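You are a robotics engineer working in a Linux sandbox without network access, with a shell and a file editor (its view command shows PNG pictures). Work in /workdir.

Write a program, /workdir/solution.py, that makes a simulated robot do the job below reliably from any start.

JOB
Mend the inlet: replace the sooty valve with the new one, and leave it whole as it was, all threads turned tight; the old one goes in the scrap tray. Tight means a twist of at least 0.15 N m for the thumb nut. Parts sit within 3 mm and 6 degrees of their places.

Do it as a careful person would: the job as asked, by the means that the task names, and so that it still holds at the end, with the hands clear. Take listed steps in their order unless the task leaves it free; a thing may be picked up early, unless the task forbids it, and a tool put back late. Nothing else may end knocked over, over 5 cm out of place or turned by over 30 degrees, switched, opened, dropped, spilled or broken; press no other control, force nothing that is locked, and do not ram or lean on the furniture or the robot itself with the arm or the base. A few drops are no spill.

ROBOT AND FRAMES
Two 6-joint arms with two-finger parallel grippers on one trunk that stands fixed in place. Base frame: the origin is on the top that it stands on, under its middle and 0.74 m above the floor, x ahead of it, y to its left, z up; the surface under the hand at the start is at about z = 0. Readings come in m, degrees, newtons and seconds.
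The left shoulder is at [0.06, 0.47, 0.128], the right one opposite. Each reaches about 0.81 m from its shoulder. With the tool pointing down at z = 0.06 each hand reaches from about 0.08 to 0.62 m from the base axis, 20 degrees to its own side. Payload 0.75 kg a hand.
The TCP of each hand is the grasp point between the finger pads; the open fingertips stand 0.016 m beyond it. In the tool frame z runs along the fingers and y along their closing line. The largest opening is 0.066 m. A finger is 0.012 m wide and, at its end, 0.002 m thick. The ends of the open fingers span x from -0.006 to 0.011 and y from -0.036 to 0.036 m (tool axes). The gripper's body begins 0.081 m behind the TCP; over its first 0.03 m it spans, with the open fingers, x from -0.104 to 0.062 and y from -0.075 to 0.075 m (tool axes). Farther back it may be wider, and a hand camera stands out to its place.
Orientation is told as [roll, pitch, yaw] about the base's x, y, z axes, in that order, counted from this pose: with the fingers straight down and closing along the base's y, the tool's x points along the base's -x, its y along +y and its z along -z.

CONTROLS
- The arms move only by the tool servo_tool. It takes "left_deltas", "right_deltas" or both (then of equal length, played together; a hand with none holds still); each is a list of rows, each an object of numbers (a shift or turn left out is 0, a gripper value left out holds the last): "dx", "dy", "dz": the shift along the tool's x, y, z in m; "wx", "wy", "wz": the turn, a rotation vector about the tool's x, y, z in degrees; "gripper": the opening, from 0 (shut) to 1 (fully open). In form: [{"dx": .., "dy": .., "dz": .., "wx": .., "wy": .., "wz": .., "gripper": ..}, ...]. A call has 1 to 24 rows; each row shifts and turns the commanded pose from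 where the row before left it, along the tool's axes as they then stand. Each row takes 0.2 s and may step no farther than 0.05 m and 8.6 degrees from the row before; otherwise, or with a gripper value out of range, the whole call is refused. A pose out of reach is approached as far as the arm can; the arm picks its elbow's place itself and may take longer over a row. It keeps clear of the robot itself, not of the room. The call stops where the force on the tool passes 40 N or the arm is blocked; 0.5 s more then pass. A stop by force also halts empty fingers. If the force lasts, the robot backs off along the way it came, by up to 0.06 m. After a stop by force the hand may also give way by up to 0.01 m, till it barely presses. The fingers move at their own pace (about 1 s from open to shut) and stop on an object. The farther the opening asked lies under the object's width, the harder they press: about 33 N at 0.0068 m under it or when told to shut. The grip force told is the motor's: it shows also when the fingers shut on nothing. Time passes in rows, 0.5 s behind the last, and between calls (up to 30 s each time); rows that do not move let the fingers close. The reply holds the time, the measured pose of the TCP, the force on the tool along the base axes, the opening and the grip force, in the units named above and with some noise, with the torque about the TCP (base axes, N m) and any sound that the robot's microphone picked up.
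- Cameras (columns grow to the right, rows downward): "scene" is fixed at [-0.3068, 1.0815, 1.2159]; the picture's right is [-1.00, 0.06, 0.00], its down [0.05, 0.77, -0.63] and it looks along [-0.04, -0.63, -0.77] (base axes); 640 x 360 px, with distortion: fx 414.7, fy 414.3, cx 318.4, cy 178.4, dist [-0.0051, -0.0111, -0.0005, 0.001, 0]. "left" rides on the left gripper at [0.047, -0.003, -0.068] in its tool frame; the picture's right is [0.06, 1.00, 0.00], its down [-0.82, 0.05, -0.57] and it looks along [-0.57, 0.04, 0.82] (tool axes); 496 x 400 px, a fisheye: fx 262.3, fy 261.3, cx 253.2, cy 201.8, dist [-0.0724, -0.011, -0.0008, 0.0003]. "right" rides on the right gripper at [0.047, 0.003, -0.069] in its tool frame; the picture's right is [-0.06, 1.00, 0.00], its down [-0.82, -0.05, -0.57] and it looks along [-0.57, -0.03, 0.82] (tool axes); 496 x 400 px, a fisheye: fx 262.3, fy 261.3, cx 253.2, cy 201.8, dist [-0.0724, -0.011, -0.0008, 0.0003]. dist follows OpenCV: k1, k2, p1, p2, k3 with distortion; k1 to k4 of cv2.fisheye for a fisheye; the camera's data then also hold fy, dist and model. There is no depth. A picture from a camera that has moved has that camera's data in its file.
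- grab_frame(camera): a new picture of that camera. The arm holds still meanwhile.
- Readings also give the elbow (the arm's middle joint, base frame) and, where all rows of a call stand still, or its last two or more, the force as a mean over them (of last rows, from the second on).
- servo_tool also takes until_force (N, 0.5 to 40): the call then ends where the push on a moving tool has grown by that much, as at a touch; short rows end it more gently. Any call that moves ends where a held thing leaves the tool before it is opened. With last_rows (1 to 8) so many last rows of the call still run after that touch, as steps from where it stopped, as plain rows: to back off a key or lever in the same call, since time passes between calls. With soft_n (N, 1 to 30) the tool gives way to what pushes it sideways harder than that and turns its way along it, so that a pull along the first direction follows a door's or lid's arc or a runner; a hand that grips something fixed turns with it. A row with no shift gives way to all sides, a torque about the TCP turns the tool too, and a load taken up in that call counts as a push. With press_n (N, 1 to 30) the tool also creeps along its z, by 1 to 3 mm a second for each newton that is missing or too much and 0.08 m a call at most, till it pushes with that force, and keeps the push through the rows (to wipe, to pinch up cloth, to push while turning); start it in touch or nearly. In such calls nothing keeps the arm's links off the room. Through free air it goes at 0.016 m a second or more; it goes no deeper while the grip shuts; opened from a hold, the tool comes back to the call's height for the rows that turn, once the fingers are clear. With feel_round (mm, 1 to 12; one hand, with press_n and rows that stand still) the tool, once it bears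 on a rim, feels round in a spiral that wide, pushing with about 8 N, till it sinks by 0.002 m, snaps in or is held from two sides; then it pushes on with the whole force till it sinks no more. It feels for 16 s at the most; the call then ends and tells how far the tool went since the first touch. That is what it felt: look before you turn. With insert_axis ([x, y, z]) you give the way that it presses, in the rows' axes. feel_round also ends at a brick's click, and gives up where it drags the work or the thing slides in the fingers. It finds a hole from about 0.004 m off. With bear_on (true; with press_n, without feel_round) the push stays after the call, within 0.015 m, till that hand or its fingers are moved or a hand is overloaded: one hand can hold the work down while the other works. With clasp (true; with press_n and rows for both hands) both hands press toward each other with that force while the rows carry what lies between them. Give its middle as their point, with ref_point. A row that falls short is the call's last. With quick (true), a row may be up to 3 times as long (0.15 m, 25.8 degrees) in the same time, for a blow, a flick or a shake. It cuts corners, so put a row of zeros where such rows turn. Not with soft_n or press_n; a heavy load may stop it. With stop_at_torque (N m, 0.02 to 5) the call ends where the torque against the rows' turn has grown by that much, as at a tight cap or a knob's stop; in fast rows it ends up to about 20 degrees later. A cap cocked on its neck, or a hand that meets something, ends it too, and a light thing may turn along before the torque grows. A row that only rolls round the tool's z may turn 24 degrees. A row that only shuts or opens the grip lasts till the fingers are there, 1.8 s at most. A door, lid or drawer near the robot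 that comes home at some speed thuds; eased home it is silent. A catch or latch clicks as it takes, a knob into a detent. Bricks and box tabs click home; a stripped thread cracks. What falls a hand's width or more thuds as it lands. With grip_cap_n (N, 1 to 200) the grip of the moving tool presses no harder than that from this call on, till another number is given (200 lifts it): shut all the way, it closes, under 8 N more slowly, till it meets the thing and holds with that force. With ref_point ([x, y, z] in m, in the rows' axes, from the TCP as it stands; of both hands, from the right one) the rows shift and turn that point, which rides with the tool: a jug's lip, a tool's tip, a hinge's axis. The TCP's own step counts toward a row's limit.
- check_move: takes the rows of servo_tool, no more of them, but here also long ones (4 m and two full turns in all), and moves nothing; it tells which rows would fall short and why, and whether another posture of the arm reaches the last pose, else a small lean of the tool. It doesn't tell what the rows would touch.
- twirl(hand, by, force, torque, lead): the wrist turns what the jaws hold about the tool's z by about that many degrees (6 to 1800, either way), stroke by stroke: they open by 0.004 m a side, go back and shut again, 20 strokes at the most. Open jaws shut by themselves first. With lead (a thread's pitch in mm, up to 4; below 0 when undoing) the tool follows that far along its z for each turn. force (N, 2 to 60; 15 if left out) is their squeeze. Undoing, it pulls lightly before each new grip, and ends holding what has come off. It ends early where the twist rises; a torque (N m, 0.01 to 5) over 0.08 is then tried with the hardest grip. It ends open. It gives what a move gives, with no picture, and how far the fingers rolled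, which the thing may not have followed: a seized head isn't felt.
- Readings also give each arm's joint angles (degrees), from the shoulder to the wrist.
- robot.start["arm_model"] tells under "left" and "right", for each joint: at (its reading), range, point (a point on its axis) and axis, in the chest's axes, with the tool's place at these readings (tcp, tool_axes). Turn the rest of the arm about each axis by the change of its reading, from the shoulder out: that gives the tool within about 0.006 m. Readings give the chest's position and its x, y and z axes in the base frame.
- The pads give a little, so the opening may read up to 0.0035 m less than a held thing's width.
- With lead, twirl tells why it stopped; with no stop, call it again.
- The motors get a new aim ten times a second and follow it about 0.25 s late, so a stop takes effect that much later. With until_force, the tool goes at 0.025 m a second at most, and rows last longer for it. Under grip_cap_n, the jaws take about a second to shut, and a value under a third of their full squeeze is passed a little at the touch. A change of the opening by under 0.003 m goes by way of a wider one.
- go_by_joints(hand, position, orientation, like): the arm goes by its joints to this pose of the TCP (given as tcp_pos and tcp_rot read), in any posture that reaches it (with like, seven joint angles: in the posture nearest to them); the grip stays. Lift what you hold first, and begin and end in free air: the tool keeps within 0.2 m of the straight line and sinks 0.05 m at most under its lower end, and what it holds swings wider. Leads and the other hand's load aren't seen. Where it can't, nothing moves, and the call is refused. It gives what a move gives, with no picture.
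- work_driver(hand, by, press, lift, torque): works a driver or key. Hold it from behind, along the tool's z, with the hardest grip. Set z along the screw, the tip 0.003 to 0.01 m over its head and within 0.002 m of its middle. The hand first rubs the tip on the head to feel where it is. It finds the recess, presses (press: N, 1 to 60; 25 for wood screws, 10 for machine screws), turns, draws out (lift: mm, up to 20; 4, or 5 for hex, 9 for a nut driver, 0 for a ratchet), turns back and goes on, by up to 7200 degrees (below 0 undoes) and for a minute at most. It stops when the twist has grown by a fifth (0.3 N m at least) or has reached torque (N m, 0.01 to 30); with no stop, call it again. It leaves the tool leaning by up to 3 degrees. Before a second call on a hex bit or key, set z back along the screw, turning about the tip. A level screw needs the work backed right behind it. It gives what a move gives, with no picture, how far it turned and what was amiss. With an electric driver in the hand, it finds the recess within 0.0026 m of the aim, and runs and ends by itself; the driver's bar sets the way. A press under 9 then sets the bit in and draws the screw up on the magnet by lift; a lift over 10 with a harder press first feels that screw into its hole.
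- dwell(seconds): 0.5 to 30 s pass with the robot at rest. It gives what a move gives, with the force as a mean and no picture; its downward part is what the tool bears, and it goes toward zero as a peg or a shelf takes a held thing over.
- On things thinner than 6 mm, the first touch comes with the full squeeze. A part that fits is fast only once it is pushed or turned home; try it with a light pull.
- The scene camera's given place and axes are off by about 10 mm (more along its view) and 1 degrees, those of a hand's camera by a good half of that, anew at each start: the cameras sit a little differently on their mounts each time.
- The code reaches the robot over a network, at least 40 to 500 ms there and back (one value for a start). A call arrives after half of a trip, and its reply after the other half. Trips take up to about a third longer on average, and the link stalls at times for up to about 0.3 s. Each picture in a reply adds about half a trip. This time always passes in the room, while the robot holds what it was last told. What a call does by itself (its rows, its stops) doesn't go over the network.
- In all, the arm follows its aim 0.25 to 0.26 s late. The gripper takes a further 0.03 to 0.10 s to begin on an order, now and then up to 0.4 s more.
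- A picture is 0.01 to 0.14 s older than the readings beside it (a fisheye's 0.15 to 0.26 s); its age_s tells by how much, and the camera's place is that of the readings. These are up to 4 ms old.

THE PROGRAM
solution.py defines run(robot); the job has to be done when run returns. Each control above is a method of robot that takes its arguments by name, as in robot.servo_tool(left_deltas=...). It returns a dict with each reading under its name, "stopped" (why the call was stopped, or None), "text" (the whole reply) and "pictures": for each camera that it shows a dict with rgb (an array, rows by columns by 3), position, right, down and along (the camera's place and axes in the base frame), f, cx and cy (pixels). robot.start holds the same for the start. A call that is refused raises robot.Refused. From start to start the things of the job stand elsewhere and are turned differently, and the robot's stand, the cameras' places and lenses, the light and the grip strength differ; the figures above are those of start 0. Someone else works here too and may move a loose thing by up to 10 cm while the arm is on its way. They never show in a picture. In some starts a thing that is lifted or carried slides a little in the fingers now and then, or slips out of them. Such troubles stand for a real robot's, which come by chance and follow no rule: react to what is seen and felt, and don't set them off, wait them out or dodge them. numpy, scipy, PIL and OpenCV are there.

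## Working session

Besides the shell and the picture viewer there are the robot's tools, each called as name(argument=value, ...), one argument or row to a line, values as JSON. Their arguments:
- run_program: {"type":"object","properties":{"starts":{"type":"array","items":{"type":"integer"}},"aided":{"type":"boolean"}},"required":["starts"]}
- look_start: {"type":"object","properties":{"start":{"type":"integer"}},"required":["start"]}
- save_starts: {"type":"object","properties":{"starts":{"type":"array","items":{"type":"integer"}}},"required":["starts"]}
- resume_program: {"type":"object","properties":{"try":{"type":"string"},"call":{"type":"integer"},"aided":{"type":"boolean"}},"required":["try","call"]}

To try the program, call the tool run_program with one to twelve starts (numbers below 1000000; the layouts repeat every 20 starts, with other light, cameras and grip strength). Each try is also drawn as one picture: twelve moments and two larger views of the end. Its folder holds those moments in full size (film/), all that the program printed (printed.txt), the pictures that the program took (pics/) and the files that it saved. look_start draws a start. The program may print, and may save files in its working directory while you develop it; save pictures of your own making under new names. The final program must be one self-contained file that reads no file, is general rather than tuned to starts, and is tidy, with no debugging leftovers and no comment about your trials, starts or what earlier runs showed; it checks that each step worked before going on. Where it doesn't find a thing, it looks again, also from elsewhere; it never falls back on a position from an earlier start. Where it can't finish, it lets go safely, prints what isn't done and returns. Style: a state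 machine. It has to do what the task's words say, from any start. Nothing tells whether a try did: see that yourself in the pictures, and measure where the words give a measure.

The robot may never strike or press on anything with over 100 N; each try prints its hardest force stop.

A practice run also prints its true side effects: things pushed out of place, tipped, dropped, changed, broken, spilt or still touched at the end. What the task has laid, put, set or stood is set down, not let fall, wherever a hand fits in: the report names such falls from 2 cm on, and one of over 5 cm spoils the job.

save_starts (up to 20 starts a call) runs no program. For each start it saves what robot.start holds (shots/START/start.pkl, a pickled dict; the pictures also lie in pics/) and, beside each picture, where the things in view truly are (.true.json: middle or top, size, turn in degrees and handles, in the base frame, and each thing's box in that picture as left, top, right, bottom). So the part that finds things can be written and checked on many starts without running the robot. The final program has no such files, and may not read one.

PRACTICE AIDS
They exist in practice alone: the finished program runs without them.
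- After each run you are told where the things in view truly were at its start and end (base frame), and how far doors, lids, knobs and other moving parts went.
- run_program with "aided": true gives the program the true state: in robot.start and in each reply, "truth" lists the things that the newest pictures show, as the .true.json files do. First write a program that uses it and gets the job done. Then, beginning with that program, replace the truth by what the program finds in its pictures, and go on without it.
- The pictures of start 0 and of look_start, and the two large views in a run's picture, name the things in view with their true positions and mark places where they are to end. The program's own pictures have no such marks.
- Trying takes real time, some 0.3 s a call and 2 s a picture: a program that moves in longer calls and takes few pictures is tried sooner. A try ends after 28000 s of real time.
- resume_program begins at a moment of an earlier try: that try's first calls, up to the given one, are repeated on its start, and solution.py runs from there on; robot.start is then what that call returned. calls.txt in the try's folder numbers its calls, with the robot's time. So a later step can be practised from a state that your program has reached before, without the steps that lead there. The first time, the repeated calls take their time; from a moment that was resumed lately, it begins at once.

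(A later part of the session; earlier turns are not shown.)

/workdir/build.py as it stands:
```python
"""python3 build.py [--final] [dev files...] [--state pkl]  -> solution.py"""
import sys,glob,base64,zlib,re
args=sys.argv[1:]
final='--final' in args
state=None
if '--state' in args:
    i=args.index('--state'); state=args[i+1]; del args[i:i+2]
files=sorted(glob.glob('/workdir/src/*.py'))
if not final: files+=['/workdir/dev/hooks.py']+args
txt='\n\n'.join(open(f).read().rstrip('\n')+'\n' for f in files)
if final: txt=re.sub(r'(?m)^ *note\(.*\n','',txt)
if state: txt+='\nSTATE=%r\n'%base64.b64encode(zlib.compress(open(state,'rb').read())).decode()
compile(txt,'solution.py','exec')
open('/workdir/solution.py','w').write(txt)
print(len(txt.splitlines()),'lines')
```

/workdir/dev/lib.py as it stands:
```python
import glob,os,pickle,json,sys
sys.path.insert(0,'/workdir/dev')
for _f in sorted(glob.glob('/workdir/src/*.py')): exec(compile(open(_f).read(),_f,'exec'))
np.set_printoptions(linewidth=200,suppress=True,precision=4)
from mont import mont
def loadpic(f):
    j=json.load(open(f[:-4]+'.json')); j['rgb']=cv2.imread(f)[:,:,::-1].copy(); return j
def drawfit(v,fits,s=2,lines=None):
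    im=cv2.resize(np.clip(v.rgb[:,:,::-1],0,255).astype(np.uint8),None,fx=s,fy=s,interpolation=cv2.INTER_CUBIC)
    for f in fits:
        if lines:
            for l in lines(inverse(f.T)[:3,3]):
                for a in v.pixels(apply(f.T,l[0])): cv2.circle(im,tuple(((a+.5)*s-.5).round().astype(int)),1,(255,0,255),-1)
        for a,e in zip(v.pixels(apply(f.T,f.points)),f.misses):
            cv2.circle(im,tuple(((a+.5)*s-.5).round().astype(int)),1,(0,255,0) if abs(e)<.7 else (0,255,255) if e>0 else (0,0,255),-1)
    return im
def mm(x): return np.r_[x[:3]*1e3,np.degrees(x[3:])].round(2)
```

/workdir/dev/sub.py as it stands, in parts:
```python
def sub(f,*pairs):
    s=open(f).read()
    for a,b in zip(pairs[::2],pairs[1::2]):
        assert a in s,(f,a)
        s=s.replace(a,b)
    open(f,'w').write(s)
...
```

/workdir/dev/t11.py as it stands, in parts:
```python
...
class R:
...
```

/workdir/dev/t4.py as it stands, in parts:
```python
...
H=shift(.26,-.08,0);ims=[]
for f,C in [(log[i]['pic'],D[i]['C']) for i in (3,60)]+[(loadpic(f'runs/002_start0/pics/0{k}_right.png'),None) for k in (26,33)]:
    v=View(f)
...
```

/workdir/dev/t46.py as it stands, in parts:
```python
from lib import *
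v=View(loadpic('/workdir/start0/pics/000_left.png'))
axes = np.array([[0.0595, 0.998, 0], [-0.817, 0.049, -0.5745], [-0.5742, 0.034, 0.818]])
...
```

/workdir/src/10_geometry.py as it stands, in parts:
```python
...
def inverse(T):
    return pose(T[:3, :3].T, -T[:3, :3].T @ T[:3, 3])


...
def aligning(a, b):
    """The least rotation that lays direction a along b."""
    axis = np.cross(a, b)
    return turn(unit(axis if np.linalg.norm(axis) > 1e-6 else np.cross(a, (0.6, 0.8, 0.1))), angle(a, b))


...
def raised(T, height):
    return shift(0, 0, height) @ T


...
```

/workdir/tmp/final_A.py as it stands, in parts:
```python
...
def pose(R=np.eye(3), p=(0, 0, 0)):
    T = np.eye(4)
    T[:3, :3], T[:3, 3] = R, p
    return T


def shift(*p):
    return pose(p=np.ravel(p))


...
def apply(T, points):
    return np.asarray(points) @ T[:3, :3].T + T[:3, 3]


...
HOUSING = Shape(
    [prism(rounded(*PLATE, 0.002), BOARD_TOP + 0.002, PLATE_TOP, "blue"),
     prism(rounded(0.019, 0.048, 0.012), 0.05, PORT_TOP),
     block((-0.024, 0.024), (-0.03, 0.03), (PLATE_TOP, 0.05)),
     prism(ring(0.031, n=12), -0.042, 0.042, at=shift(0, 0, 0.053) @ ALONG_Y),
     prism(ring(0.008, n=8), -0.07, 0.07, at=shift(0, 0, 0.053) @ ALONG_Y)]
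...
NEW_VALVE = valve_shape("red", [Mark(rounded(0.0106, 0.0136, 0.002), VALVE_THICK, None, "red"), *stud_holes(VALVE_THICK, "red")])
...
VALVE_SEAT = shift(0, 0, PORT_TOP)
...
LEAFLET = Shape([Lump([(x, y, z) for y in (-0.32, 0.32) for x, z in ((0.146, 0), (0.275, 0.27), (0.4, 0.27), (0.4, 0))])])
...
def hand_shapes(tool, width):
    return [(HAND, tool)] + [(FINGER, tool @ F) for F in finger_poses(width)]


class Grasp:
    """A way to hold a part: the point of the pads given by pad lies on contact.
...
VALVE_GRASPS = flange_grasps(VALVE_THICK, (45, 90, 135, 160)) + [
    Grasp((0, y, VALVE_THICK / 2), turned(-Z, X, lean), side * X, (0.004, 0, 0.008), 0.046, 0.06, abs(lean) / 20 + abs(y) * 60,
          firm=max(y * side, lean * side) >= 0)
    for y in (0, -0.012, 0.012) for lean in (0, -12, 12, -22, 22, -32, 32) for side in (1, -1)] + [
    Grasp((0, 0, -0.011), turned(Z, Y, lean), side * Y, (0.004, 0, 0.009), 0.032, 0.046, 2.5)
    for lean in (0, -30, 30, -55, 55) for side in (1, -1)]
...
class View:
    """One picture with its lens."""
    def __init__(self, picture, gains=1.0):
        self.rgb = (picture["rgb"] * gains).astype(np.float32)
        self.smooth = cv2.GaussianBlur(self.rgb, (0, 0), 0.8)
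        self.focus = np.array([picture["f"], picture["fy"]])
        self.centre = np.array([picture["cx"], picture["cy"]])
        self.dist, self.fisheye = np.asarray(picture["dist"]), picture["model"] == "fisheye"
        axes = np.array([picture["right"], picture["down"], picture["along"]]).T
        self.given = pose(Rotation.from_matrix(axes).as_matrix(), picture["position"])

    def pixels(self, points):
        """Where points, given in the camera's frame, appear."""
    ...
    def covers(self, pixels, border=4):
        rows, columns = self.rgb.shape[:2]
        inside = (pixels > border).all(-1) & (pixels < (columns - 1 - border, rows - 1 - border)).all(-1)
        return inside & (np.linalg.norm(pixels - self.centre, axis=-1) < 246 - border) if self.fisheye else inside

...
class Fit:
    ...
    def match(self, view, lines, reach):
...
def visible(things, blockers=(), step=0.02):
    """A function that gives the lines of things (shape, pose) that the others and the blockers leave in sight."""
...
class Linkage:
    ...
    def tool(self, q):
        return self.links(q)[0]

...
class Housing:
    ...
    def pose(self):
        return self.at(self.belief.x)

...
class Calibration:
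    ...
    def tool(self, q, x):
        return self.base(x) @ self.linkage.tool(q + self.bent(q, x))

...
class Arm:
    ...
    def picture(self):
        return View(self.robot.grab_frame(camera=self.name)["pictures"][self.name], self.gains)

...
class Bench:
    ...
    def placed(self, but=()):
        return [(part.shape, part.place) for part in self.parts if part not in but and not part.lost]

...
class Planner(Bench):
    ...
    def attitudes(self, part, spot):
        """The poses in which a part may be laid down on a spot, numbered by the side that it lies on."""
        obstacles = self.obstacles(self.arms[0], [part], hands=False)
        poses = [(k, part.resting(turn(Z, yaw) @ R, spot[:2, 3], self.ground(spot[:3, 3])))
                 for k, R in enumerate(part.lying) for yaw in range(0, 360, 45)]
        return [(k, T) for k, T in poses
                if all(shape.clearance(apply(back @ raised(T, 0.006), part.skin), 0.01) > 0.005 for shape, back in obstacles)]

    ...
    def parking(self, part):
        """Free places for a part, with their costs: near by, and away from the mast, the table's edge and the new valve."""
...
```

```bash
cd /workdir; grep -l "\.given" dev/*.py | tr '\n' ' '; PYTHONPATH=dev python3 - <<'EOF'
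from sub import *
sub('src/40_vision.py','''        axes = np.array([picture["right"], picture["down"], picture["along"]]).T
        self.given = pose(Rotation.from_matrix(axes).as_matrix(), picture["position"])
''','')
EOF
python3 build.py --final; awk 'length>140' solution.py; cp solution.py tmp/final_A.py; cd dev; timeout 200 python3 t39.py 241 222 2>&1 | tail -n 5; sed -n 1,30p t39.py
```

```text
dev/t12.py dev/t4.py 2017 lines
        things += [(LEAFLET, shift(-1.2 * behind, 0, 0))] + self.placed([arm.load, *but]) + (hand_shapes(other.pose, other.width) if hands else [])
            grasp = Grasp(apply(spin, like.contact), R[:3, 2], R[:3, 1], (0.0045, 0, 0.013), like.width, like.width + 0.006, 3, graze=0.0035)
        places = [(cost + 0.5 * k, T @ twin) for cost, spot in self.parking(part) for k, T in self.attitudes(part, spot) for twin in part.twins]
"""start-up on saved starts"""
from off import *
import json
rows=[]
for s in sorted(map(int,os.listdir('/workdir/shots')))[int(sys.argv[1])::2]:
    class R: start=pickle.load(open('/workdir/shots/%d/start.pkl'%s,'rb'))
    job=Job(R); r=[]
    for a in job.arms:
        p=R.start['pictures'][a.name]; a.balance(p); g0=a.gains; m=len(LOG['fits']); a.measure_mount(p); F=max(LOG['fits'][m:],key=lambda f:f['score'])
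        v=View(p,a.gains); sc,T=find_plate(v,a.camera,(0.1,.5),(-.25,.25),range(-30,31,10))
        r+=[F['good'],abs(g0/a.gains-1).max(),a.gains[0]/a.gains[2],a.gains[1],sc,np.median(v.rgb[v.covers(v.grid())].sum(-1))]
        for x in LOG.values(): x.clear()
    rows.append([s]+r)
np.save('/workdir/tmp/st%s.npy'%sys.argv[1],np.array(rows))
```

```bash
cd /workdir; PYTHONPATH=dev python3 - <<'EOF'
from sub import *
sub('src/60_bench.py','''        things += [(LEAFLET, shift(-1.2 * behind, 0, 0))] + self.placed([arm.load, *but]) + (hand_shapes(other.pose, other.width) if hands else [])
''','''        things += [(LEAFLET, shift(-1.2 * behind, 0, 0))] + self.placed([arm.load, *but])
        things += hand_shapes(other.pose, other.width) if hands else []
''')
sub('src/65_plans.py','''            grasp = Grasp(apply(spin, like.contact), R[:3, 2], R[:3, 1], (0.0045, 0, 0.013), like.width, like.width + 0.006, 3, graze=0.0035)
''','''            grasp = Grasp(apply(spin, like.contact), R[:3, 2], R[:3, 1], (0.0045, 0, 0.013), like.width, like.width + 0.006, 3,
                          graze=0.0035)
''')
sub('src/70_hands.py','''        places = [(cost + 0.5 * k, T @ twin) for cost, spot in self.parking(part) for k, T in self.attitudes(part, spot) for twin in part.twins]
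''','''        places = [(cost + 0.5 * k, T @ twin) for cost, spot in self.parking(part)
                  for k, T in self.attitudes(part, spot) for twin in part.twins]
''')
EOF
python3 build.py; cd dev; python3 mock.py layouts 2 | cut -c1-100; cd ..; python3 build.py --final; cp solution.py tmp/final_A.py
```

```text
2143 lines
2 [-0.21  0.03] 0.40 0.30 0.47 0.36 0.48 0.45 0.43 0.29 | [0 330 0] [70 -160 12] [14 -330 0] [-50 26
2020 lines
```

run_program(
  starts=[300,302,304,305,306,307,308,309,312,313,314,315],
  aided=false,
)

```text
start 300: the program ran to its end; ended at 985 s after 430 calls; force stops 0; side effects: none; picture: runs/030_start300/film.png
truly, at the start (base frame, m): new valve middle [0.248, 0.078, 0.03], turned -173.0 degrees; inlet manifold middle [0.246, -0.08, 0.13], turned -90.0 degrees; thumb nut middle [0.26, -0.042, 0.135], turned -90.0 degrees; thumb nut middle [0.26, -0.118, 0.135], turned -90.0 degrees; sooty valve middle [0.26, -0.08, 0.094], turned -90.0 degrees; scrap tray top [0.21, -0.255, 0.016], turned -90.0 degrees; inlet housing middle [0.26, -0.08, 0.07], turned -90.0 degrees; scrap tray middle [0.21, -0.255, 0.027], turned -90.0 degrees; reed valve board middle [0.26, -0.08, 0.021], turned -90.0 degrees; reed valve leaflet middle [0.517, -0.046, 0.133], turned -91.0 degrees
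truly, at the end (base frame, m): new valve middle [0.261, -0.079, 0.094], turned 90.0 degrees; inlet manifold middle [0.247, -0.078, 0.13], turned -90.0 degrees; thumb nut middle [0.261, -0.041, 0.135], turned 43.0 degrees; thumb nut middle [0.261, -0.117, 0.135], turned -10.0 degrees; sooty valve middle [0.213, -0.253, 0.033], turned -90.0 degrees; scrap tray top [0.211, -0.254, 0.016], turned -90.0 degrees; workshop manual middle [0.505, -0.48, 0.009], turned -84.0 degrees; scrap tray middle [0.211, -0.254, 0.027], turned -90.0 degrees; mug middle [0.55, -0.65, 0.048], turned -130.0 degrees
Done: the new valve is in, both nuts are tight and the sooty valve lies in the scrap tray.

start 302: the program ran to its end; ended at 1147 s after 492 calls; force stops 0; side effects: none; picture: runs/030_start302/film.png
truly, at the start (base frame, m): new valve middle [0.082, 0.172, 0.021], turned 110.0 degrees; inlet manifold middle [0.196, -0.03, 0.13], turned -90.0 degrees; thumb nut middle [0.21, 0.008, 0.135], turned -90.0 degrees; thumb nut middle [0.21, -0.068, 0.135], turned -90.0 degrees; sooty valve middle [0.21, -0.03, 0.094], turned -90.0 degrees; scrap tray top [0.16, -0.205, 0.016], turned -90.0 degrees; reed valve leaflet middle [0.452, -0.079, 0.133], turned -89.0 degrees; inlet housing middle [0.21, -0.03, 0.07], turned -90.0 degrees; reed valve board middle [0.21, -0.03, 0.021], turned -90.0 degrees; scrap tray middle [0.16, -0.205, 0.027], turned -90.0 degrees; workshop manual middle [0.455, -0.43, 0.009], turned -84.0 degrees
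truly, at the end (base frame, m): new valve middle [0.211, -0.03, 0.094], turned -90.0 degrees; inlet manifold middle [0.195, -0.029, 0.13], turned -91.0 degrees; thumb nut middle [0.21, 0.008, 0.135], turned 64.0 degrees; thumb nut middle [0.21, -0.068, 0.135], turned 67.0 degrees; sooty valve middle [0.163, -0.202, 0.033], turned -90.0 degrees; scrap tray top [0.16, -0.204, 0.016], turned -90.0 degrees; workshop manual middle [0.455, -0.43, 0.009], turned -84.0 degrees; mug middle [0.5, -0.6, 0.048], turned -130.0 degrees; scrap tray middle [0.16, -0.204, 0.027], turned -90.0 degrees
Done: the new valve is in, both nuts are tight and the sooty valve lies in the scrap tray.

start 304: the program ran to its end; ended at 1003 s after 425 calls; force stops 0; side effects: none; picture: runs/030_start304/film.png
truly, at the start (base frame, m): new valve middle [0.342, 0.258, 0.024], turned 152.0 degrees; inlet manifold middle [0.295, 0.02, 0.13], turned -90.0 degrees; thumb nut middle [0.31, 0.058, 0.135], turned -90.0 degrees; thumb nut middle [0.31, -0.018, 0.135], turned -90.0 degrees; sooty valve middle [0.31, 0.02, 0.094], turned -90.0 degrees; scrap tray top [0.26, -0.155, 0.016], turned -90.0 degrees; inlet housing middle [0.31, 0.02, 0.07], turned -90.0 degrees; scrap tray middle [0.26, -0.155, 0.027], turned -90.0 degrees; reed valve board middle [0.31, 0.02, 0.021], turned -90.0 degrees; reed valve leaflet middle [0.551, 0.028, 0.133], turned -91.0 degrees
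truly, at the end (base frame, m): new valve middle [0.311, 0.02, 0.094], turned -90.0 degrees; inlet manifold middle [0.297, 0.02, 0.13], turned -90.0 degrees; thumb nut middle [0.311, 0.058, 0.135], turned -15.0 degrees; thumb nut middle [0.311, -0.018, 0.135], turned 50.0 degrees; sooty valve middle [0.263, -0.152, 0.033], turned -90.0 degrees; scrap tray top [0.261, -0.155, 0.016], turned -90.0 degrees; workshop manual middle [0.555, -0.38, 0.009], turned -84.0 degrees; mug middle [0.6, -0.55, 0.048], turned -130.0 degrees; scrap tray middle [0.261, -0.155, 0.027], turned -90.0 degrees
Done: the new valve is in, both nuts are tight and the sooty valve lies in the scrap tray.

start 305: the program ran to its end; ended at 1050 s after 450 calls; force stops 0; side effects: none; picture: runs/030_start305/film.png
truly, at the start (base frame, m): new valve middle [0.292, 0.114, 0.03], turned 158.0 degrees; inlet manifold middle [0.295, -0.03, 0.13], turned -90.0 degrees; thumb nut middle [0.31, 0.008, 0.135], turned -90.0 degrees; thumb nut middle [0.31, -0.068, 0.135], turned -90.0 degrees; sooty valve middle [0.31, -0.03, 0.094], turned -90.0 degrees; scrap tray top [0.26, -0.205, 0.016], turned -90.0 degrees; inlet housing middle [0.31, -0.03, 0.07], turned -90.0 degrees; scrap tray middle [0.26, -0.205, 0.027], turned -90.0 degrees; reed valve board middle [0.31, -0.03, 0.021], turned -90.0 degrees; reed valve leaflet middle [0.566, -0.026, 0.133], turned -92.0 degrees
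truly, at the end (base frame, m): new valve middle [0.311, -0.028, 0.094], turned 90.0 degrees; inlet manifold middle [0.297, -0.028, 0.13], turned -90.0 degrees; thumb nut middle [0.311, 0.009, 0.135], turned 62.0 degrees; thumb nut middle [0.31, -0.067, 0.135], turned 42.0 degrees; sooty valve middle [0.263, -0.203, 0.033], turned -90.0 degrees; scrap tray top [0.26, -0.204, 0.016], turned -90.0 degrees; scrap tray middle [0.26, -0.204, 0.027], turned -90.0 degrees; workshop manual middle [0.555, -0.43, 0.009], turned -84.0 degrees; mug middle [0.6, -0.6, 0.048], turned -130.0 degrees
Done: the new valve is in, both nuts are tight and the sooty valve lies in the scrap tray.

start 306: the program ran to its end; ended at 1032 s after 445 calls; force stops 0; side effects: none; picture: runs/030_start306/film.png
truly, at the start (base frame, m): new valve middle [0.246, 0.077, 0.029], turned 74.0 degrees; inlet manifold middle [0.345, 0.02, 0.13], turned -90.0 degrees; thumb nut middle [0.36, 0.058, 0.135], turned -90.0 degrees; thumb nut middle [0.36, -0.018, 0.135], turned -90.0 degrees; sooty valve middle [0.36, 0.02, 0.094], turned -90.0 degrees; scrap tray top [0.31, -0.155, 0.016], turned -90.0 degrees; scrap tray middle [0.31, -0.155, 0.027], turned -90.0 degrees; inlet housing middle [0.36, 0.02, 0.07], turned -90.0 degrees; reed valve board middle [0.36, 0.02, 0.021], turned -90.0 degrees; reed valve leaflet middle [0.608, -0.001, 0.133], turned -94.0 degrees
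truly, at the end (base frame, m): new valve middle [0.36, 0.019, 0.094], turned 89.0 degrees; inlet manifold middle [0.346, 0.018, 0.13], turned -90.0 degrees; thumb nut middle [0.36, 0.057, 0.135], turned 117.0 degrees; thumb nut middle [0.36, -0.019, 0.135], turned 45.0 degrees; sooty valve middle [0.312, -0.155, 0.033], turned -89.0 degrees; scrap tray top [0.31, -0.156, 0.016], turned -90.0 degrees; scrap tray middle [0.31, -0.156, 0.027], turned -90.0 degrees; workshop manual middle [0.605, -0.38, 0.009], turned -84.0 degrees; mug middle [0.65, -0.55, 0.048], turned -130.0 degrees
Done: the new valve is in, both nuts are tight and the sooty valve lies in the scrap tray.

start 307: the program ran to its end; ended at 1651 s after 746 calls; force stops 0; side effects: none; picture: runs/030_start307/film.png
truly, at the start (base frame, m): new valve middle [0.229, 0.235, 0.021], turned 174.0 degrees; inlet manifold middle [0.196, -0.03, 0.13], turned -90.0 degrees; thumb nut middle [0.21, 0.008, 0.135], turned -90.0 degrees; thumb nut middle [0.21, -0.068, 0.135], turned -90.0 degrees; sooty valve middle [0.21, -0.03, 0.094], turned -90.0 degrees; scrap tray top [0.16, -0.205, 0.016], turned -90.0 degrees; reed valve leaflet middle [0.455, -0.088, 0.133], turned -92.0 degrees; inlet housing middle [0.21, -0.03, 0.07], turned -90.0 degrees; scrap tray middle [0.16, -0.205, 0.027], turned -90.0 degrees; reed valve board middle [0.21, -0.03, 0.021], turned -90.0 degrees; workshop manual middle [0.455, -0.43, 0.009], turned -84.0 degrees
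truly, at the end (base frame, m): new valve middle [0.211, -0.028, 0.094], turned -90.0 degrees; inlet manifold middle [0.197, -0.028, 0.13], turned -90.0 degrees; thumb nut middle [0.21, 0.009, 0.135], turned 127.0 degrees; thumb nut middle [0.21, -0.067, 0.135], turned -178.0 degrees; sooty valve middle [0.16, -0.202, 0.033], turned -90.0 degrees; scrap tray top [0.16, -0.204, 0.016], turned -90.0 degrees; workshop manual middle [0.455, -0.43, 0.009], turned -84.0 degrees; mug middle [0.5, -0.6, 0.048], turned -130.0 degrees; scrap tray middle [0.16, -0.204, 0.027], turned -90.0 degrees
scrap_old: the right arm was stopped: stopped in row 9 (right hand): the held thing left the tool; the commanded pose is now the measured one
fit_valve: the new valve does not go over the studs
start_nut: the thumb nut is not seen in the fingers
Done: the new valve is in, both nuts are tight and the sooty valve lies in the scrap tray.

start 308: the program ran to its end; ended at 1016 s after 461 calls; force stops 0; side effects: none; picture: runs/030_start308/film.png
truly, at the start (base frame, m): new valve middle [0.236, 0.267, 0.029], turned 106.0 degrees; inlet manifold middle [0.295, 0.02, 0.13], turned -90.0 degrees; thumb nut middle [0.31, 0.058, 0.135], turned -90.0 degrees; thumb nut middle [0.31, -0.018, 0.135], turned -90.0 degrees; sooty valve middle [0.31, 0.02, 0.094], turned -90.0 degrees; scrap tray top [0.26, -0.155, 0.016], turned -90.0 degrees; inlet housing middle [0.31, 0.02, 0.07], turned -90.0 degrees; scrap tray middle [0.26, -0.155, 0.027], turned -90.0 degrees; reed valve board middle [0.31, 0.02, 0.021], turned -90.0 degrees; reed valve leaflet middle [0.56, 0.017, 0.133], turned -93.0 degrees
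truly, at the end (base frame, m): new valve middle [0.311, 0.02, 0.094], turned 90.0 degrees; inlet manifold middle [0.297, 0.02, 0.13], turned -90.0 degrees; thumb nut middle [0.311, 0.058, 0.135], turned 111.0 degrees; thumb nut middle [0.311, -0.018, 0.135], turned 62.0 degrees; sooty valve middle [0.261, -0.153, 0.033], turned -90.0 degrees; scrap tray top [0.261, -0.155, 0.016], turned -90.0 degrees; workshop manual middle [0.555, -0.38, 0.009], turned -84.0 degrees; mug middle [0.6, -0.55, 0.048], turned -130.0 degrees; scrap tray middle [0.261, -0.155, 0.027], turned -90.0 degrees
Done: the new valve is in, both nuts are tight and the sooty valve lies in the scrap tray.

start 309: the program ran to its end; ended at 975 s after 425 calls; force stops 0; side effects: none; picture: runs/030_start309/film.png
truly, at the start (base frame, m): new valve middle [0.112, 0.092, 0.017], turned -166.0 degrees; inlet manifold middle [0.245, 0.02, 0.13], turned -90.0 degrees; thumb nut middle [0.26, 0.058, 0.135], turned -90.0 degrees; thumb nut middle [0.26, -0.018, 0.135], turned -90.0 degrees; sooty valve middle [0.26, 0.02, 0.094], turned -90.0 degrees; scrap tray top [0.21, -0.155, 0.016], turned -90.0 degrees; inlet housing middle [0.26, 0.02, 0.07], turned -90.0 degrees; scrap tray middle [0.21, -0.155, 0.027], turned -90.0 degrees; reed valve board middle [0.26, 0.02, 0.021], turned -90.0 degrees; reed valve leaflet middle [0.505, 0.022, 0.133], turned -93.0 degrees
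truly, at the end (base frame, m): new valve middle [0.262, 0.019, 0.094], turned 90.0 degrees; inlet manifold middle [0.247, 0.02, 0.13], turned -90.0 degrees; thumb nut middle [0.261, 0.058, 0.135], turned 118.0 degrees; thumb nut middle [0.261, -0.018, 0.135], turned 57.0 degrees; sooty valve middle [0.213, -0.155, 0.033], turned -90.0 degrees; scrap tray top [0.211, -0.154, 0.016], turned -90.0 degrees; workshop manual middle [0.505, -0.38, 0.009], turned -84.0 degrees; mug middle [0.55, -0.55, 0.048], turned -130.0 degrees; scrap tray middle [0.211, -0.154, 0.027], turned -90.0 degrees
Done: the new valve is in, both nuts are tight and the sooty valve lies in the scrap tray.

start 312: the program ran to its end; ended at 973 s after 429 calls; force stops 0; side effects: none; picture: runs/030_start312/film.png
truly, at the start (base frame, m): new valve middle [0.15, 0.164, 0.012], turned -130.0 degrees; inlet manifold middle [0.295, -0.08, 0.13], turned -90.0 degrees; thumb nut middle [0.31, -0.042, 0.135], turned -90.0 degrees; thumb nut middle [0.31, -0.118, 0.135], turned -90.0 degrees; sooty valve middle [0.31, -0.08, 0.094], turned -90.0 degrees; scrap tray top [0.26, -0.255, 0.016], turned -90.0 degrees; inlet housing middle [0.31, -0.08, 0.07], turned -90.0 degrees; scrap tray middle [0.26, -0.255, 0.027], turned -90.0 degrees; reed valve board middle [0.31, -0.08, 0.021], turned -90.0 degrees; reed valve leaflet middle [0.559, -0.029, 0.133], turned -90.0 degrees
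truly, at the end (base frame, m): new valve middle [0.311, -0.079, 0.094], turned -90.0 degrees; inlet manifold middle [0.296, -0.08, 0.13], turned -89.0 degrees; thumb nut middle [0.311, -0.041, 0.135], turned 111.0 degrees; thumb nut middle [0.311, -0.117, 0.135], turned 60.0 degrees; sooty valve middle [0.263, -0.253, 0.033], turned -89.0 degrees; scrap tray top [0.261, -0.254, 0.016], turned -90.0 degrees; scrap tray middle [0.261, -0.254, 0.027], turned -90.0 degrees; workshop manual middle [0.555, -0.48, 0.009], turned -84.0 degrees; mug middle [0.6, -0.65, 0.048], turned -130.0 degrees; inlet housing middle [0.311, -0.079, 0.07], turned -90.0 degrees
Done: the new valve is in, both nuts are tight and the sooty valve lies in the scrap tray.

start 313: the program ran to its end; ended at 1065 s after 474 calls; force stops 0; side effects: none; picture: runs/030_start313/film.png
truly, at the start (base frame, m): new valve middle [0.154, 0.174, 0.012], turned 137.0 degrees; inlet manifold middle [0.295, 0.02, 0.13], turned -90.0 degrees; thumb nut middle [0.31, 0.058, 0.135], turned -90.0 degrees; thumb nut middle [0.31, -0.018, 0.135], turned -90.0 degrees; sooty valve middle [0.31, 0.02, 0.094], turned -90.0 degrees; scrap tray top [0.26, -0.155, 0.016], turned -90.0 degrees; inlet housing middle [0.31, 0.02, 0.07], turned -90.0 degrees; scrap tray middle [0.26, -0.155, 0.027], turned -90.0 degrees; reed valve board middle [0.31, 0.02, 0.021], turned -90.0 degrees; reed valve leaflet middle [0.545, 0.015, 0.133], turned -90.0 degrees
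truly, at the end (base frame, m): new valve middle [0.31, 0.022, 0.094], turned 90.0 degrees; inlet manifold middle [0.296, 0.021, 0.13], turned -90.0 degrees; thumb nut middle [0.31, 0.059, 0.135], turned 81.0 degrees; thumb nut middle [0.31, -0.017, 0.135], turned 55.0 degrees; sooty valve middle [0.263, -0.152, 0.033], turned -91.0 degrees; scrap tray top [0.26, -0.154, 0.016], turned -90.0 degrees; workshop manual middle [0.555, -0.38, 0.009], turned -84.0 degrees; mug middle [0.6, -0.55, 0.048], turned -130.0 degrees; scrap tray middle [0.26, -0.154, 0.027], turned -90.0 degrees
Done: the new valve is in, both nuts are tight and the sooty valve lies in the scrap tray.

start 314: the program ran to its end; ended at 1062 s after 469 calls; force stops 0; side effects: none; picture: runs/030_start314/film.png
truly, at the start (base frame, m): new valve middle [0.204, 0.168, 0.029], turned 119.0 degrees; inlet manifold middle [0.295, -0.03, 0.13], turned -90.0 degrees; thumb nut middle [0.31, 0.008, 0.135], turned -90.0 degrees; thumb nut middle [0.31, -0.068, 0.135], turned -90.0 degrees; sooty valve middle [0.31, -0.03, 0.094], turned -90.0 degrees; scrap tray top [0.26, -0.205, 0.016], turned -90.0 degrees; inlet housing middle [0.31, -0.03, 0.07], turned -90.0 degrees; reed valve board middle [0.31, -0.03, 0.021], turned -90.0 degrees; scrap tray middle [0.26, -0.205, 0.027], turned -90.0 degrees; reed valve leaflet middle [0.57, 0.095, 0.133], turned -90.0 degrees
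truly, at the end (base frame, m): new valve middle [0.312, -0.031, 0.094], turned 89.0 degrees; inlet manifold middle [0.297, -0.031, 0.13], turned -91.0 degrees; thumb nut middle [0.312, 0.007, 0.135], turned 30.0 degrees; thumb nut middle [0.311, -0.069, 0.135], turned 58.0 degrees; sooty valve middle [0.263, -0.204, 0.033], turned -89.0 degrees; scrap tray top [0.261, -0.205, 0.016], turned -90.0 degrees; scrap tray middle [0.261, -0.205, 0.027], turned -90.0 degrees; workshop manual middle [0.555, -0.43, 0.009], turned -84.0 degrees; mug middle [0.6, -0.6, 0.048], turned -130.0 degrees
Done: the new valve is in, both nuts are tight and the sooty valve lies in the scrap tray.

start 315: the program ran to its end; ended at 1125 s after 445 calls; force stops 0; side effects: none; picture: runs/030_start315/film.png
truly, at the start (base frame, m): new valve middle [0.223, 0.206, 0.024], turned -142.0 degrees; inlet manifold middle [0.246, -0.03, 0.13], turned -90.0 degrees; thumb nut middle [0.26, 0.008, 0.135], turned -90.0 degrees; thumb nut middle [0.26, -0.068, 0.135], turned -90.0 degrees; sooty valve middle [0.26, -0.03, 0.094], turned -90.0 degrees; scrap tray top [0.21, -0.205, 0.016], turned -90.0 degrees; inlet housing middle [0.26, -0.03, 0.07], turned -90.0 degrees; scrap tray middle [0.21, -0.205, 0.027], turned -90.0 degrees; reed valve board middle [0.26, -0.03, 0.021], turned -90.0 degrees; reed valve leaflet middle [0.507, 0.008, 0.133], turned -91.0 degrees; workshop manual middle [0.505, -0.43, 0.009], turned -84.0 degrees
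truly, at the end (base frame, m): new valve middle [0.261, -0.032, 0.094], turned 90.0 degrees; inlet manifold middle [0.246, -0.033, 0.13], turned -90.0 degrees; thumb nut middle [0.26, -0.07, 0.135], turned 116.0 degrees; thumb nut middle [0.26, 0.006, 0.135], turned 119.0 degrees; sooty valve middle [0.213, -0.206, 0.033], turned -90.0 degrees; scrap tray top [0.211, -0.206, 0.016], turned -90.0 degrees; workshop manual middle [0.505, -0.43, 0.009], turned -84.0 degrees; mug middle [0.55, -0.6, 0.048], turned -130.0 degrees; scrap tray middle [0.211, -0.206, 0.027], turned -90.0 degrees
Done: the new valve is in, both nuts are tight and the sooty valve lies in the scrap tray.
```

```bash
cd /workdir; cmp solution.py tmp/final_A.py && echo same; cp -r src tmp/src_A; ls runs/030_start307; ls runs/030_start307/pics | wc -l; tail -n 22 runs/030_start300/calls.txt | cut -c1-330
```

```text
same
calls.txt
film
film.png
pics
printed.txt
solution.py
300
409 939.7 s servo_tool
410 944.5 s servo_tool
411 949.4 s servo_tool
412 950.8 s servo_tool
413 954.7 s servo_tool
414 954.8 s grab_frame
415 956.8 s servo_tool
416 958.2 s servo_tool
417 961.2 s servo_tool
418 962.4 s servo_tool
419 963.7 s servo_tool
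420 964.9 s servo_tool
421 966.1 s servo_tool
422 967.4 s servo_tool
423 968.6 s servo_tool
424 970.1 s servo_tool
425 972.8 s servo_tool
426 972.9 s grab_frame
427 979.2 s servo_tool
428 980.4 s servo_tool
429 980.5 s grab_frame
430 984.8 s servo_tool
```

View /workdir/runs/030_start307/film.png

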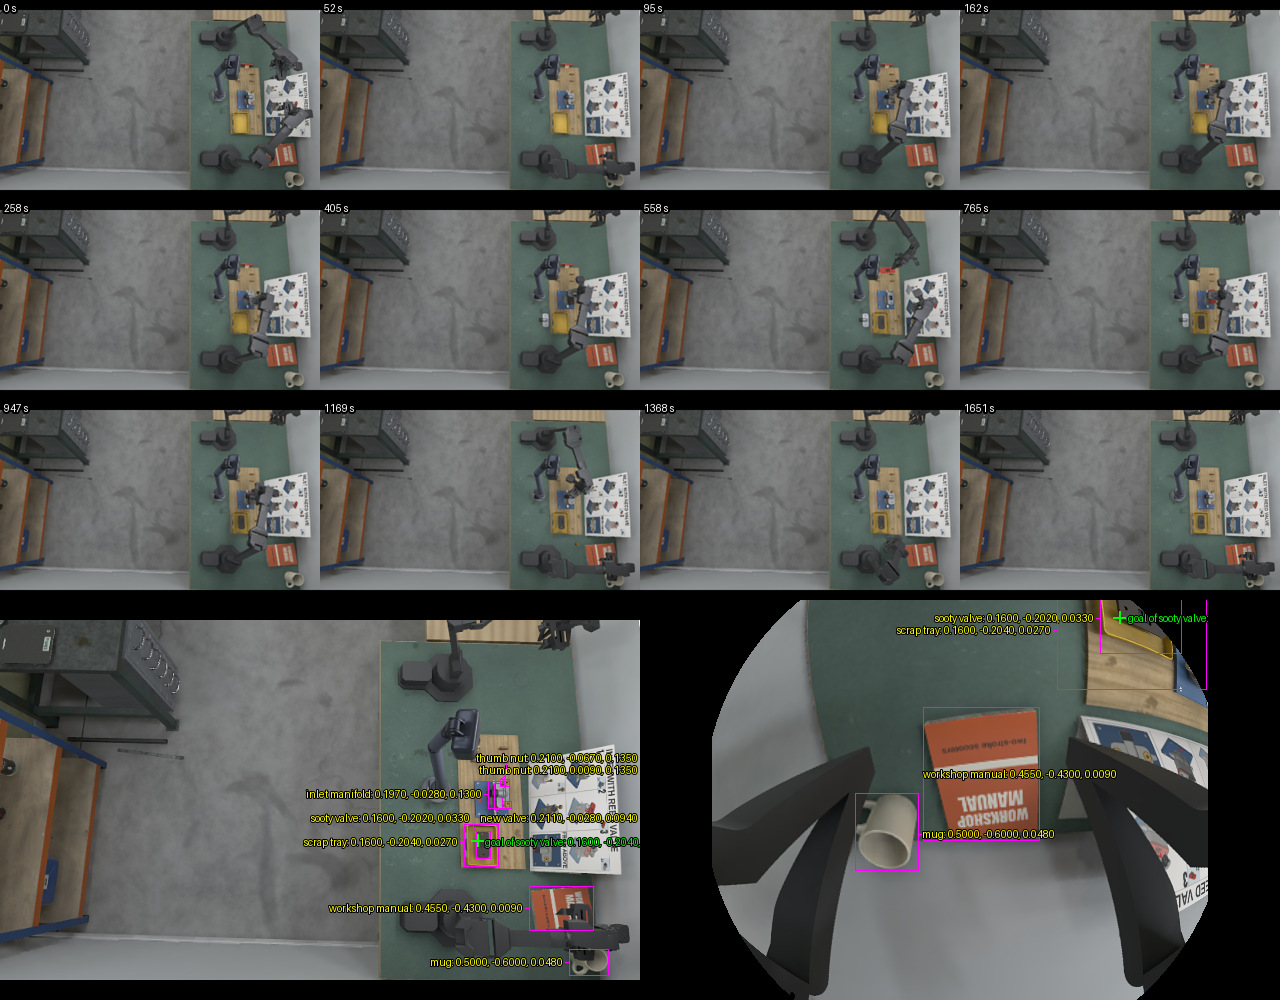

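```bash
cd /workdir; python3 - <<'EOF'
import glob,re,numpy as np
R=[]
for d in sorted(glob.glob('runs/029*')):
    cur=[];out=[]
    for l in open(d+'/notes.txt'):
        m=re.match(r'\d+ wring \[(\S+) (\S+)\] (\S+)',l)
        if m: cur.append([float(x) for x in m.groups()])
        elif cur: out.append(np.array(cur)); cur=[]
    print(d[-8:],' | '.join('%d steps first %.2f last3 %s'%(len(c),c[0,2],c[-3:,2]) for c in out))
    R+=[c[-3:,2].mean() for c in out]
print(len(R),min(R),max(R))
EOF
ls runs/030_start307/pics | grep png | sed 's/_left.png/l/; s/_right.png/r/; s/_scene.png/s/' | tr '\n' ' '; grep -v "servo_tool$\|grab_frame$" runs/030_start307/calls.txt | cut -c1-200; cat dev/mont.py
```

```text
start216 4 steps first 0.17 last3 [0.22 0.25 0.29] | 4 steps first 0.14 last3 [0.21 0.23 0.28]
start222 6 steps first 0.12 last3 [0.2  0.25 0.31] | 5 steps first 0.12 last3 [0.23 0.24 0.29]
start241 5 steps first 0.12 last3 [0.2  0.25 0.29] | 5 steps first 0.16 last3 [0.24 0.26 0.29]
start244 5 steps first 0.17 last3 [0.24 0.25 0.31] | 5 steps first 0.13 last3 [0.21 0.23 0.31]
start251 6 steps first 0.13 last3 [0.23 0.28 0.29] | 5 steps first 0.10 last3 [0.2  0.28 0.32]
start258 4 steps first 0.17 last3 [0.19 0.25 0.3 ] | 5 steps first 0.11 last3 [0.2  0.22 0.3 ]
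start259 6 steps first 0.06 last3 [0.21 0.23 0.28] | 5 steps first 0.13 last3 [0.21 0.26 0.32]
start263 4 steps first 0.16 last3 [0.21 0.27 0.28] | 4 steps first 0.21 last3 [0.2  0.28 0.35]
start270 7 steps first 0.13 last3 [0.26 0.24 0.36] | 5 steps first 0.12 last3 [0.21 0.26 0.32]
start278 7 steps first 0.14 last3 [0.21 0.22 0.3 ] | 5 steps first 0.15 last3 [0.22 0.24 0.26]
start279 7 steps first 0.09 last3 [0.21 0.26 0.25] | 6 steps first 0.13 last3 [0.23 0.26 0.37]
_start75 5 steps first 0.14 last3 [0.23 0.27 0.36] | 5 steps first 0.16 last3 [0.21 0.28 0.31]
24 0.24 0.2866666666666667
000l 000r 000s 004r 007r 012l 015l 019r 024l 027l 032r 043r 064r 082r 094r 098r 107r 110r 115r 132r 148r 166r 169r 177r 180r 189r 191r 200r 203r 218r 220r 223l 226l 228l 231r 243r 245r 247r 257r 258r 263l 269l 275r 277r 288r 292r 294r 296r 298r 300r 302r 310r 312r 319r 321r 329r 331r 337r 339r 348r 350r 355r 357r 360r 362r 371r 373r 376r 378r 386r 388r 397r 399r 407r 409r 416r 418r 424r 428r 431r 438r 443r 445r 448l 450l 452l 460l 464r 466r 475r 477r 479r 482r 484r 486r 488r 493r 499r 502r 508r 511r 512r 514r 522r 528r 531r 538r 542r 543r 545r 553r 556r 562l 568l 590l 616l 629l 632r 638r 641r 642r 645r 649r 652r 660r 663r 665r 668l 671l 675r 682r 685r 693r 695r 705r 708r 716r 719r 727r 730r 731r 733r 738r 741r 746r 752r 772r 795r 806r 809r import sys,cv2,numpy as np,glob,os
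def mont(files,out,cols=4,scale=1.0,rot=False,crop=None):
    ims=[]
    for f in files:
        im=cv2.imread(f) if isinstance(f,str) else f
        if crop: im=im[crop[1]:crop[3],crop[0]:crop[2]]
        if rot: im=im[::-1,::-1].copy()
        if scale!=1: im=cv2.resize(im,None,fx=scale,fy=scale,interpolation=cv2.INTER_CUBIC if scale>1 else cv2.INTER_AREA)
        else: im=im.copy()
        if isinstance(f,str): cv2.putText(im,os.path.basename(f)[:-4],(3,14),0,0.5,(0,255,255),1)
        ims.append(im)
    H=max(i.shape[0] for i in ims);W=max(i.shape[1] for i in ims)
    rows=-(-len(ims)//cols)
    o=np.zeros((rows*H,min(cols,len(ims))*W,3),np.uint8)
    for k,i in enumerate(ims): o[k//cols*H:k//cols*H+i.shape[0],k%cols*W:k%cols*W+i.shape[1]]=i
    cv2.imwrite(out,o)
if __name__=='__main__':
    import argparse
    a=argparse.ArgumentParser();a.add_argument('dir');a.add_argument('ids',nargs='*');a.add_argument('-c',type=int,default=4);a.add_argument('-s',type=float,default=1);a.add_argument('-r',action='store_true');a.add_argument('-o',default='tmp/m.png');a.add_argument('-k',type=int,nargs=4)
    a=a.parse_args()
    d=sorted(glob.glob('runs/%s*'%a.dir))[0] if not os.path.isdir(a.dir) else a.dir
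    allf=sorted(glob.glob(d+'/pics/*.png'),key=lambda f:(int(os.path.basename(f).split('_')[0]),f))
    fs=[]
    for i in a.ids:
        lo,hi=(i.split('-')+[i])[:2]
        fs+=[f for f in allf if int(lo)<=int(os.path.basename(f).split('_')[0])<=int(hi)]
    mont(fs or allf,a.o,a.c,a.s,a.r,a.k)
```

```bash
cd /workdir; python3 dev/mont.py 030_start307 292 294 296 298 302 312 418 499 -c 4 -s 0.8 -o tmp/a.png; python3 dev/mont.py 030_start307 632 638 641 642 645 649 652 660 -c 4 -s 0.8 -o tmp/b.png
```

```text
(no output)
```

View /workdir/tmp/a.png

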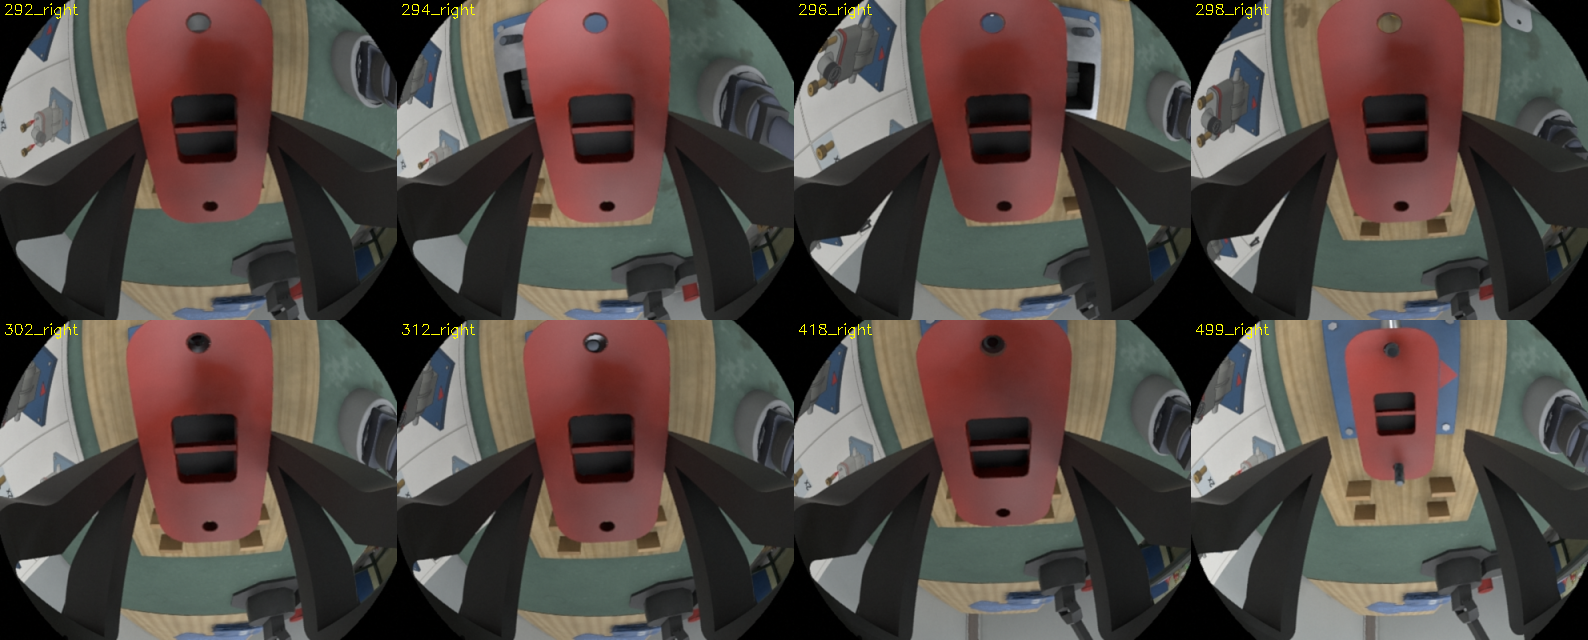

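View /workdir/tmp/b.png

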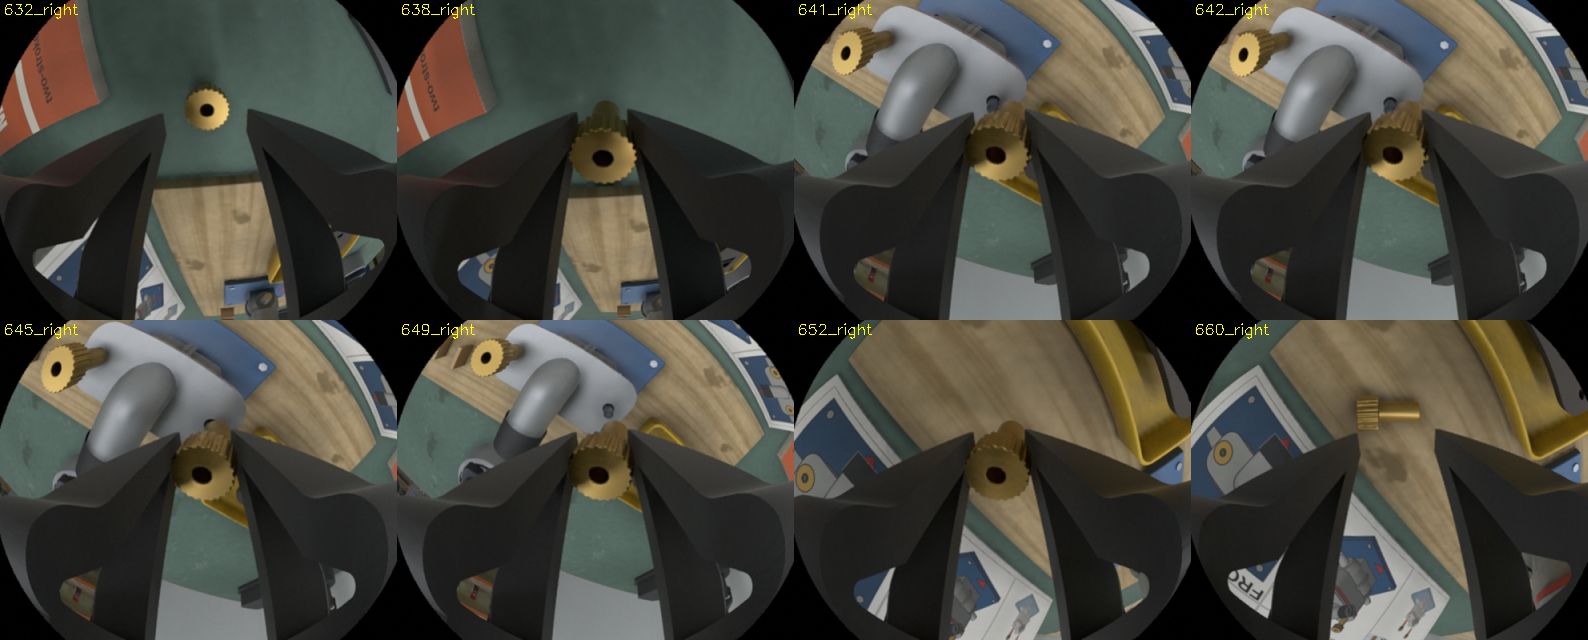

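```bash
cd /workdir; cat > dev/t46.py <<'EOF'
from lib import *
import time
v=View(loadpic('/workdir/start0/pics/000_left.png'))
axes = np.array([[0.0595, 0.998, 0], [-0.817, 0.049, -0.5745], [-0.5742, 0.034, 0.818]])
mount = pose(Rotation.from_matrix(axes.T).as_matrix(), (0.047, -0.003, -0.069))
def count(tool,off):
    cam=tool@mount
    lines=visible([(HOUSING,np.eye(4))],hand_shapes(tool,.046)[1:]+[(NEW_VALVE,tool@off)])
    return int(sum(v.covers(v.pixels(apply(inverse(cam),l[0]))).sum() for l in lines(cam[:3,3])))
rng=np.random.default_rng(0)
C=[(x,y,h) for x in (-.15,-.12,-.09,-.06,-.03,0,.04) for y in (-.12,-.08,-.04,0,.04,.08,.12) for h in (.02,.05)]
t=time.time()
for k,g in enumerate(VALVE_GRASPS):
    if g.firm:
        off=shift(.005,0,-.002)@inverse(g.T)
        T=raised(VALVE_SEAT,.023)@inverse(off)
        F=aligning(T[:3,2],-Z)[:3,:3]@T[:3,:3]
        n=[count(shift(F@(x,y,-h))@T,off) for x,y,h in C]
        s=[min(a,60)-300*np.linalg.norm(c) for a,c in zip(n,C)]
        o=np.argsort(s)[::-1][:2]
        print(k,count(raised(T,.012),off),[(C[i],n[i]) for i in o])
print((time.time()-t)/36)
EOF
cd dev; python3 t46.py
```

```text
56 44 [((0, 0.04, 0.02), 45), ((0, 0.04, 0.05), 49)]
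57 42 [((0, 0.04, 0.02), 42), ((0, -0.04, 0.02), 40)]
58 13 [((0.04, 0.04, 0.02), 40), ((0.04, 0.04, 0.05), 44)]
59 24 [((-0.03, 0, 0.02), 45), ((0, 0.04, 0.02), 33)]
60 25 [((-0.03, 0, 0.02), 45), ((0, 0.04, 0.02), 38)]
61 14 [((0.04, 0.04, 0.02), 38), ((0, 0.04, 0.02), 31)]
62 13 [((0.04, -0.04, 0.02), 33), ((0.04, 0.04, 0.02), 32)]
63 20 [((-0.06, 0, 0.02), 48), ((-0.06, 0.04, 0.02), 44)]
64 20 [((-0.06, 0, 0.02), 48), ((-0.06, 0.04, 0.02), 47)]
65 14 [((0.04, -0.04, 0.02), 35), ((-0.03, 0, 0.02), 25)]
66 29 [((0, 0, 0.02), 27), ((-0.03, 0, 0.02), 16)]
67 14 [((-0.09, 0, 0.02), 44), ((-0.09, 0.12, 0.02), 64)]
68 14 [((-0.09, 0.04, 0.02), 50), ((-0.09, 0, 0.02), 44)]
69 30 [((0, 0, 0.02), 29), ((0, 0, 0.05), 25)]
70 33 [((0, 0.04, 0.02), 42), ((0, 0.04, 0.05), 45)]
71 63 [((0, 0.04, 0.02), 58), ((0, -0.04, 0.02), 56)]
73 29 [((-0.03, 0, 0.02), 52), ((-0.03, 0.04, 0.02), 50)]
74 29 [((-0.03, 0.04, 0.02), 43), ((-0.03, 0.04, 0.05), 46)]
75 34 [((-0.03, 0, 0.02), 51), ((0.04, 0.04, 0.02), 57)]
77 17 [((-0.06, 0, 0.02), 51), ((-0.09, 0, 0.02), 58)]
78 23 [((-0.06, 0.04, 0.02), 44), ((-0.03, 0.04, 0.02), 34)]
79 46 [((-0.03, 0, 0.02), 60), ((0.04, -0.04, 0.02), 60)]
81 14 [((-0.12, 0, 0.02), 61), ((-0.12, 0.04, 0.02), 59)]
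82 18 [((0.04, 0, 0.02), 32), ((-0.09, 0.04, 0.02), 46)]
83 63 [((0, 0, 0.02), 61), ((-0.03, 0, 0.02), 51)]
84 63 [((0, 0.04, 0.02), 61), ((0, -0.04, 0.02), 57)]
85 32 [((0, -0.04, 0.02), 39), ((0, 0.04, 0.02), 38)]
86 33 [((-0.03, 0, 0.02), 53), ((0.04, 0.04, 0.02), 63)]
87 27 [((-0.03, 0.04, 0.02), 39), ((-0.03, 0, 0.02), 32)]
88 31 [((-0.03, 0, 0.02), 53), ((-0.06, 0, 0.02), 60)]
90 50 [((-0.03, 0, 0.02), 56), ((0, 0, 0.02), 49)]
91 22 [((-0.06, 0.12, 0.02), 60), ((-0.06, 0.04, 0.02), 41)]
92 17 [((-0.09, 0, 0.02), 63), ((-0.06, 0, 0.02), 51)]
94 63 [((0, 0, 0.02), 61), ((0, -0.04, 0.02), 48)]
95 16 [((0.04, 0, 0.02), 32), ((-0.09, 0.12, 0.02), 62)]
96 14 [((-0.12, 0, 0.02), 65), ((-0.12, 0.04, 0.02), 62)]
0.48389950063493514
```

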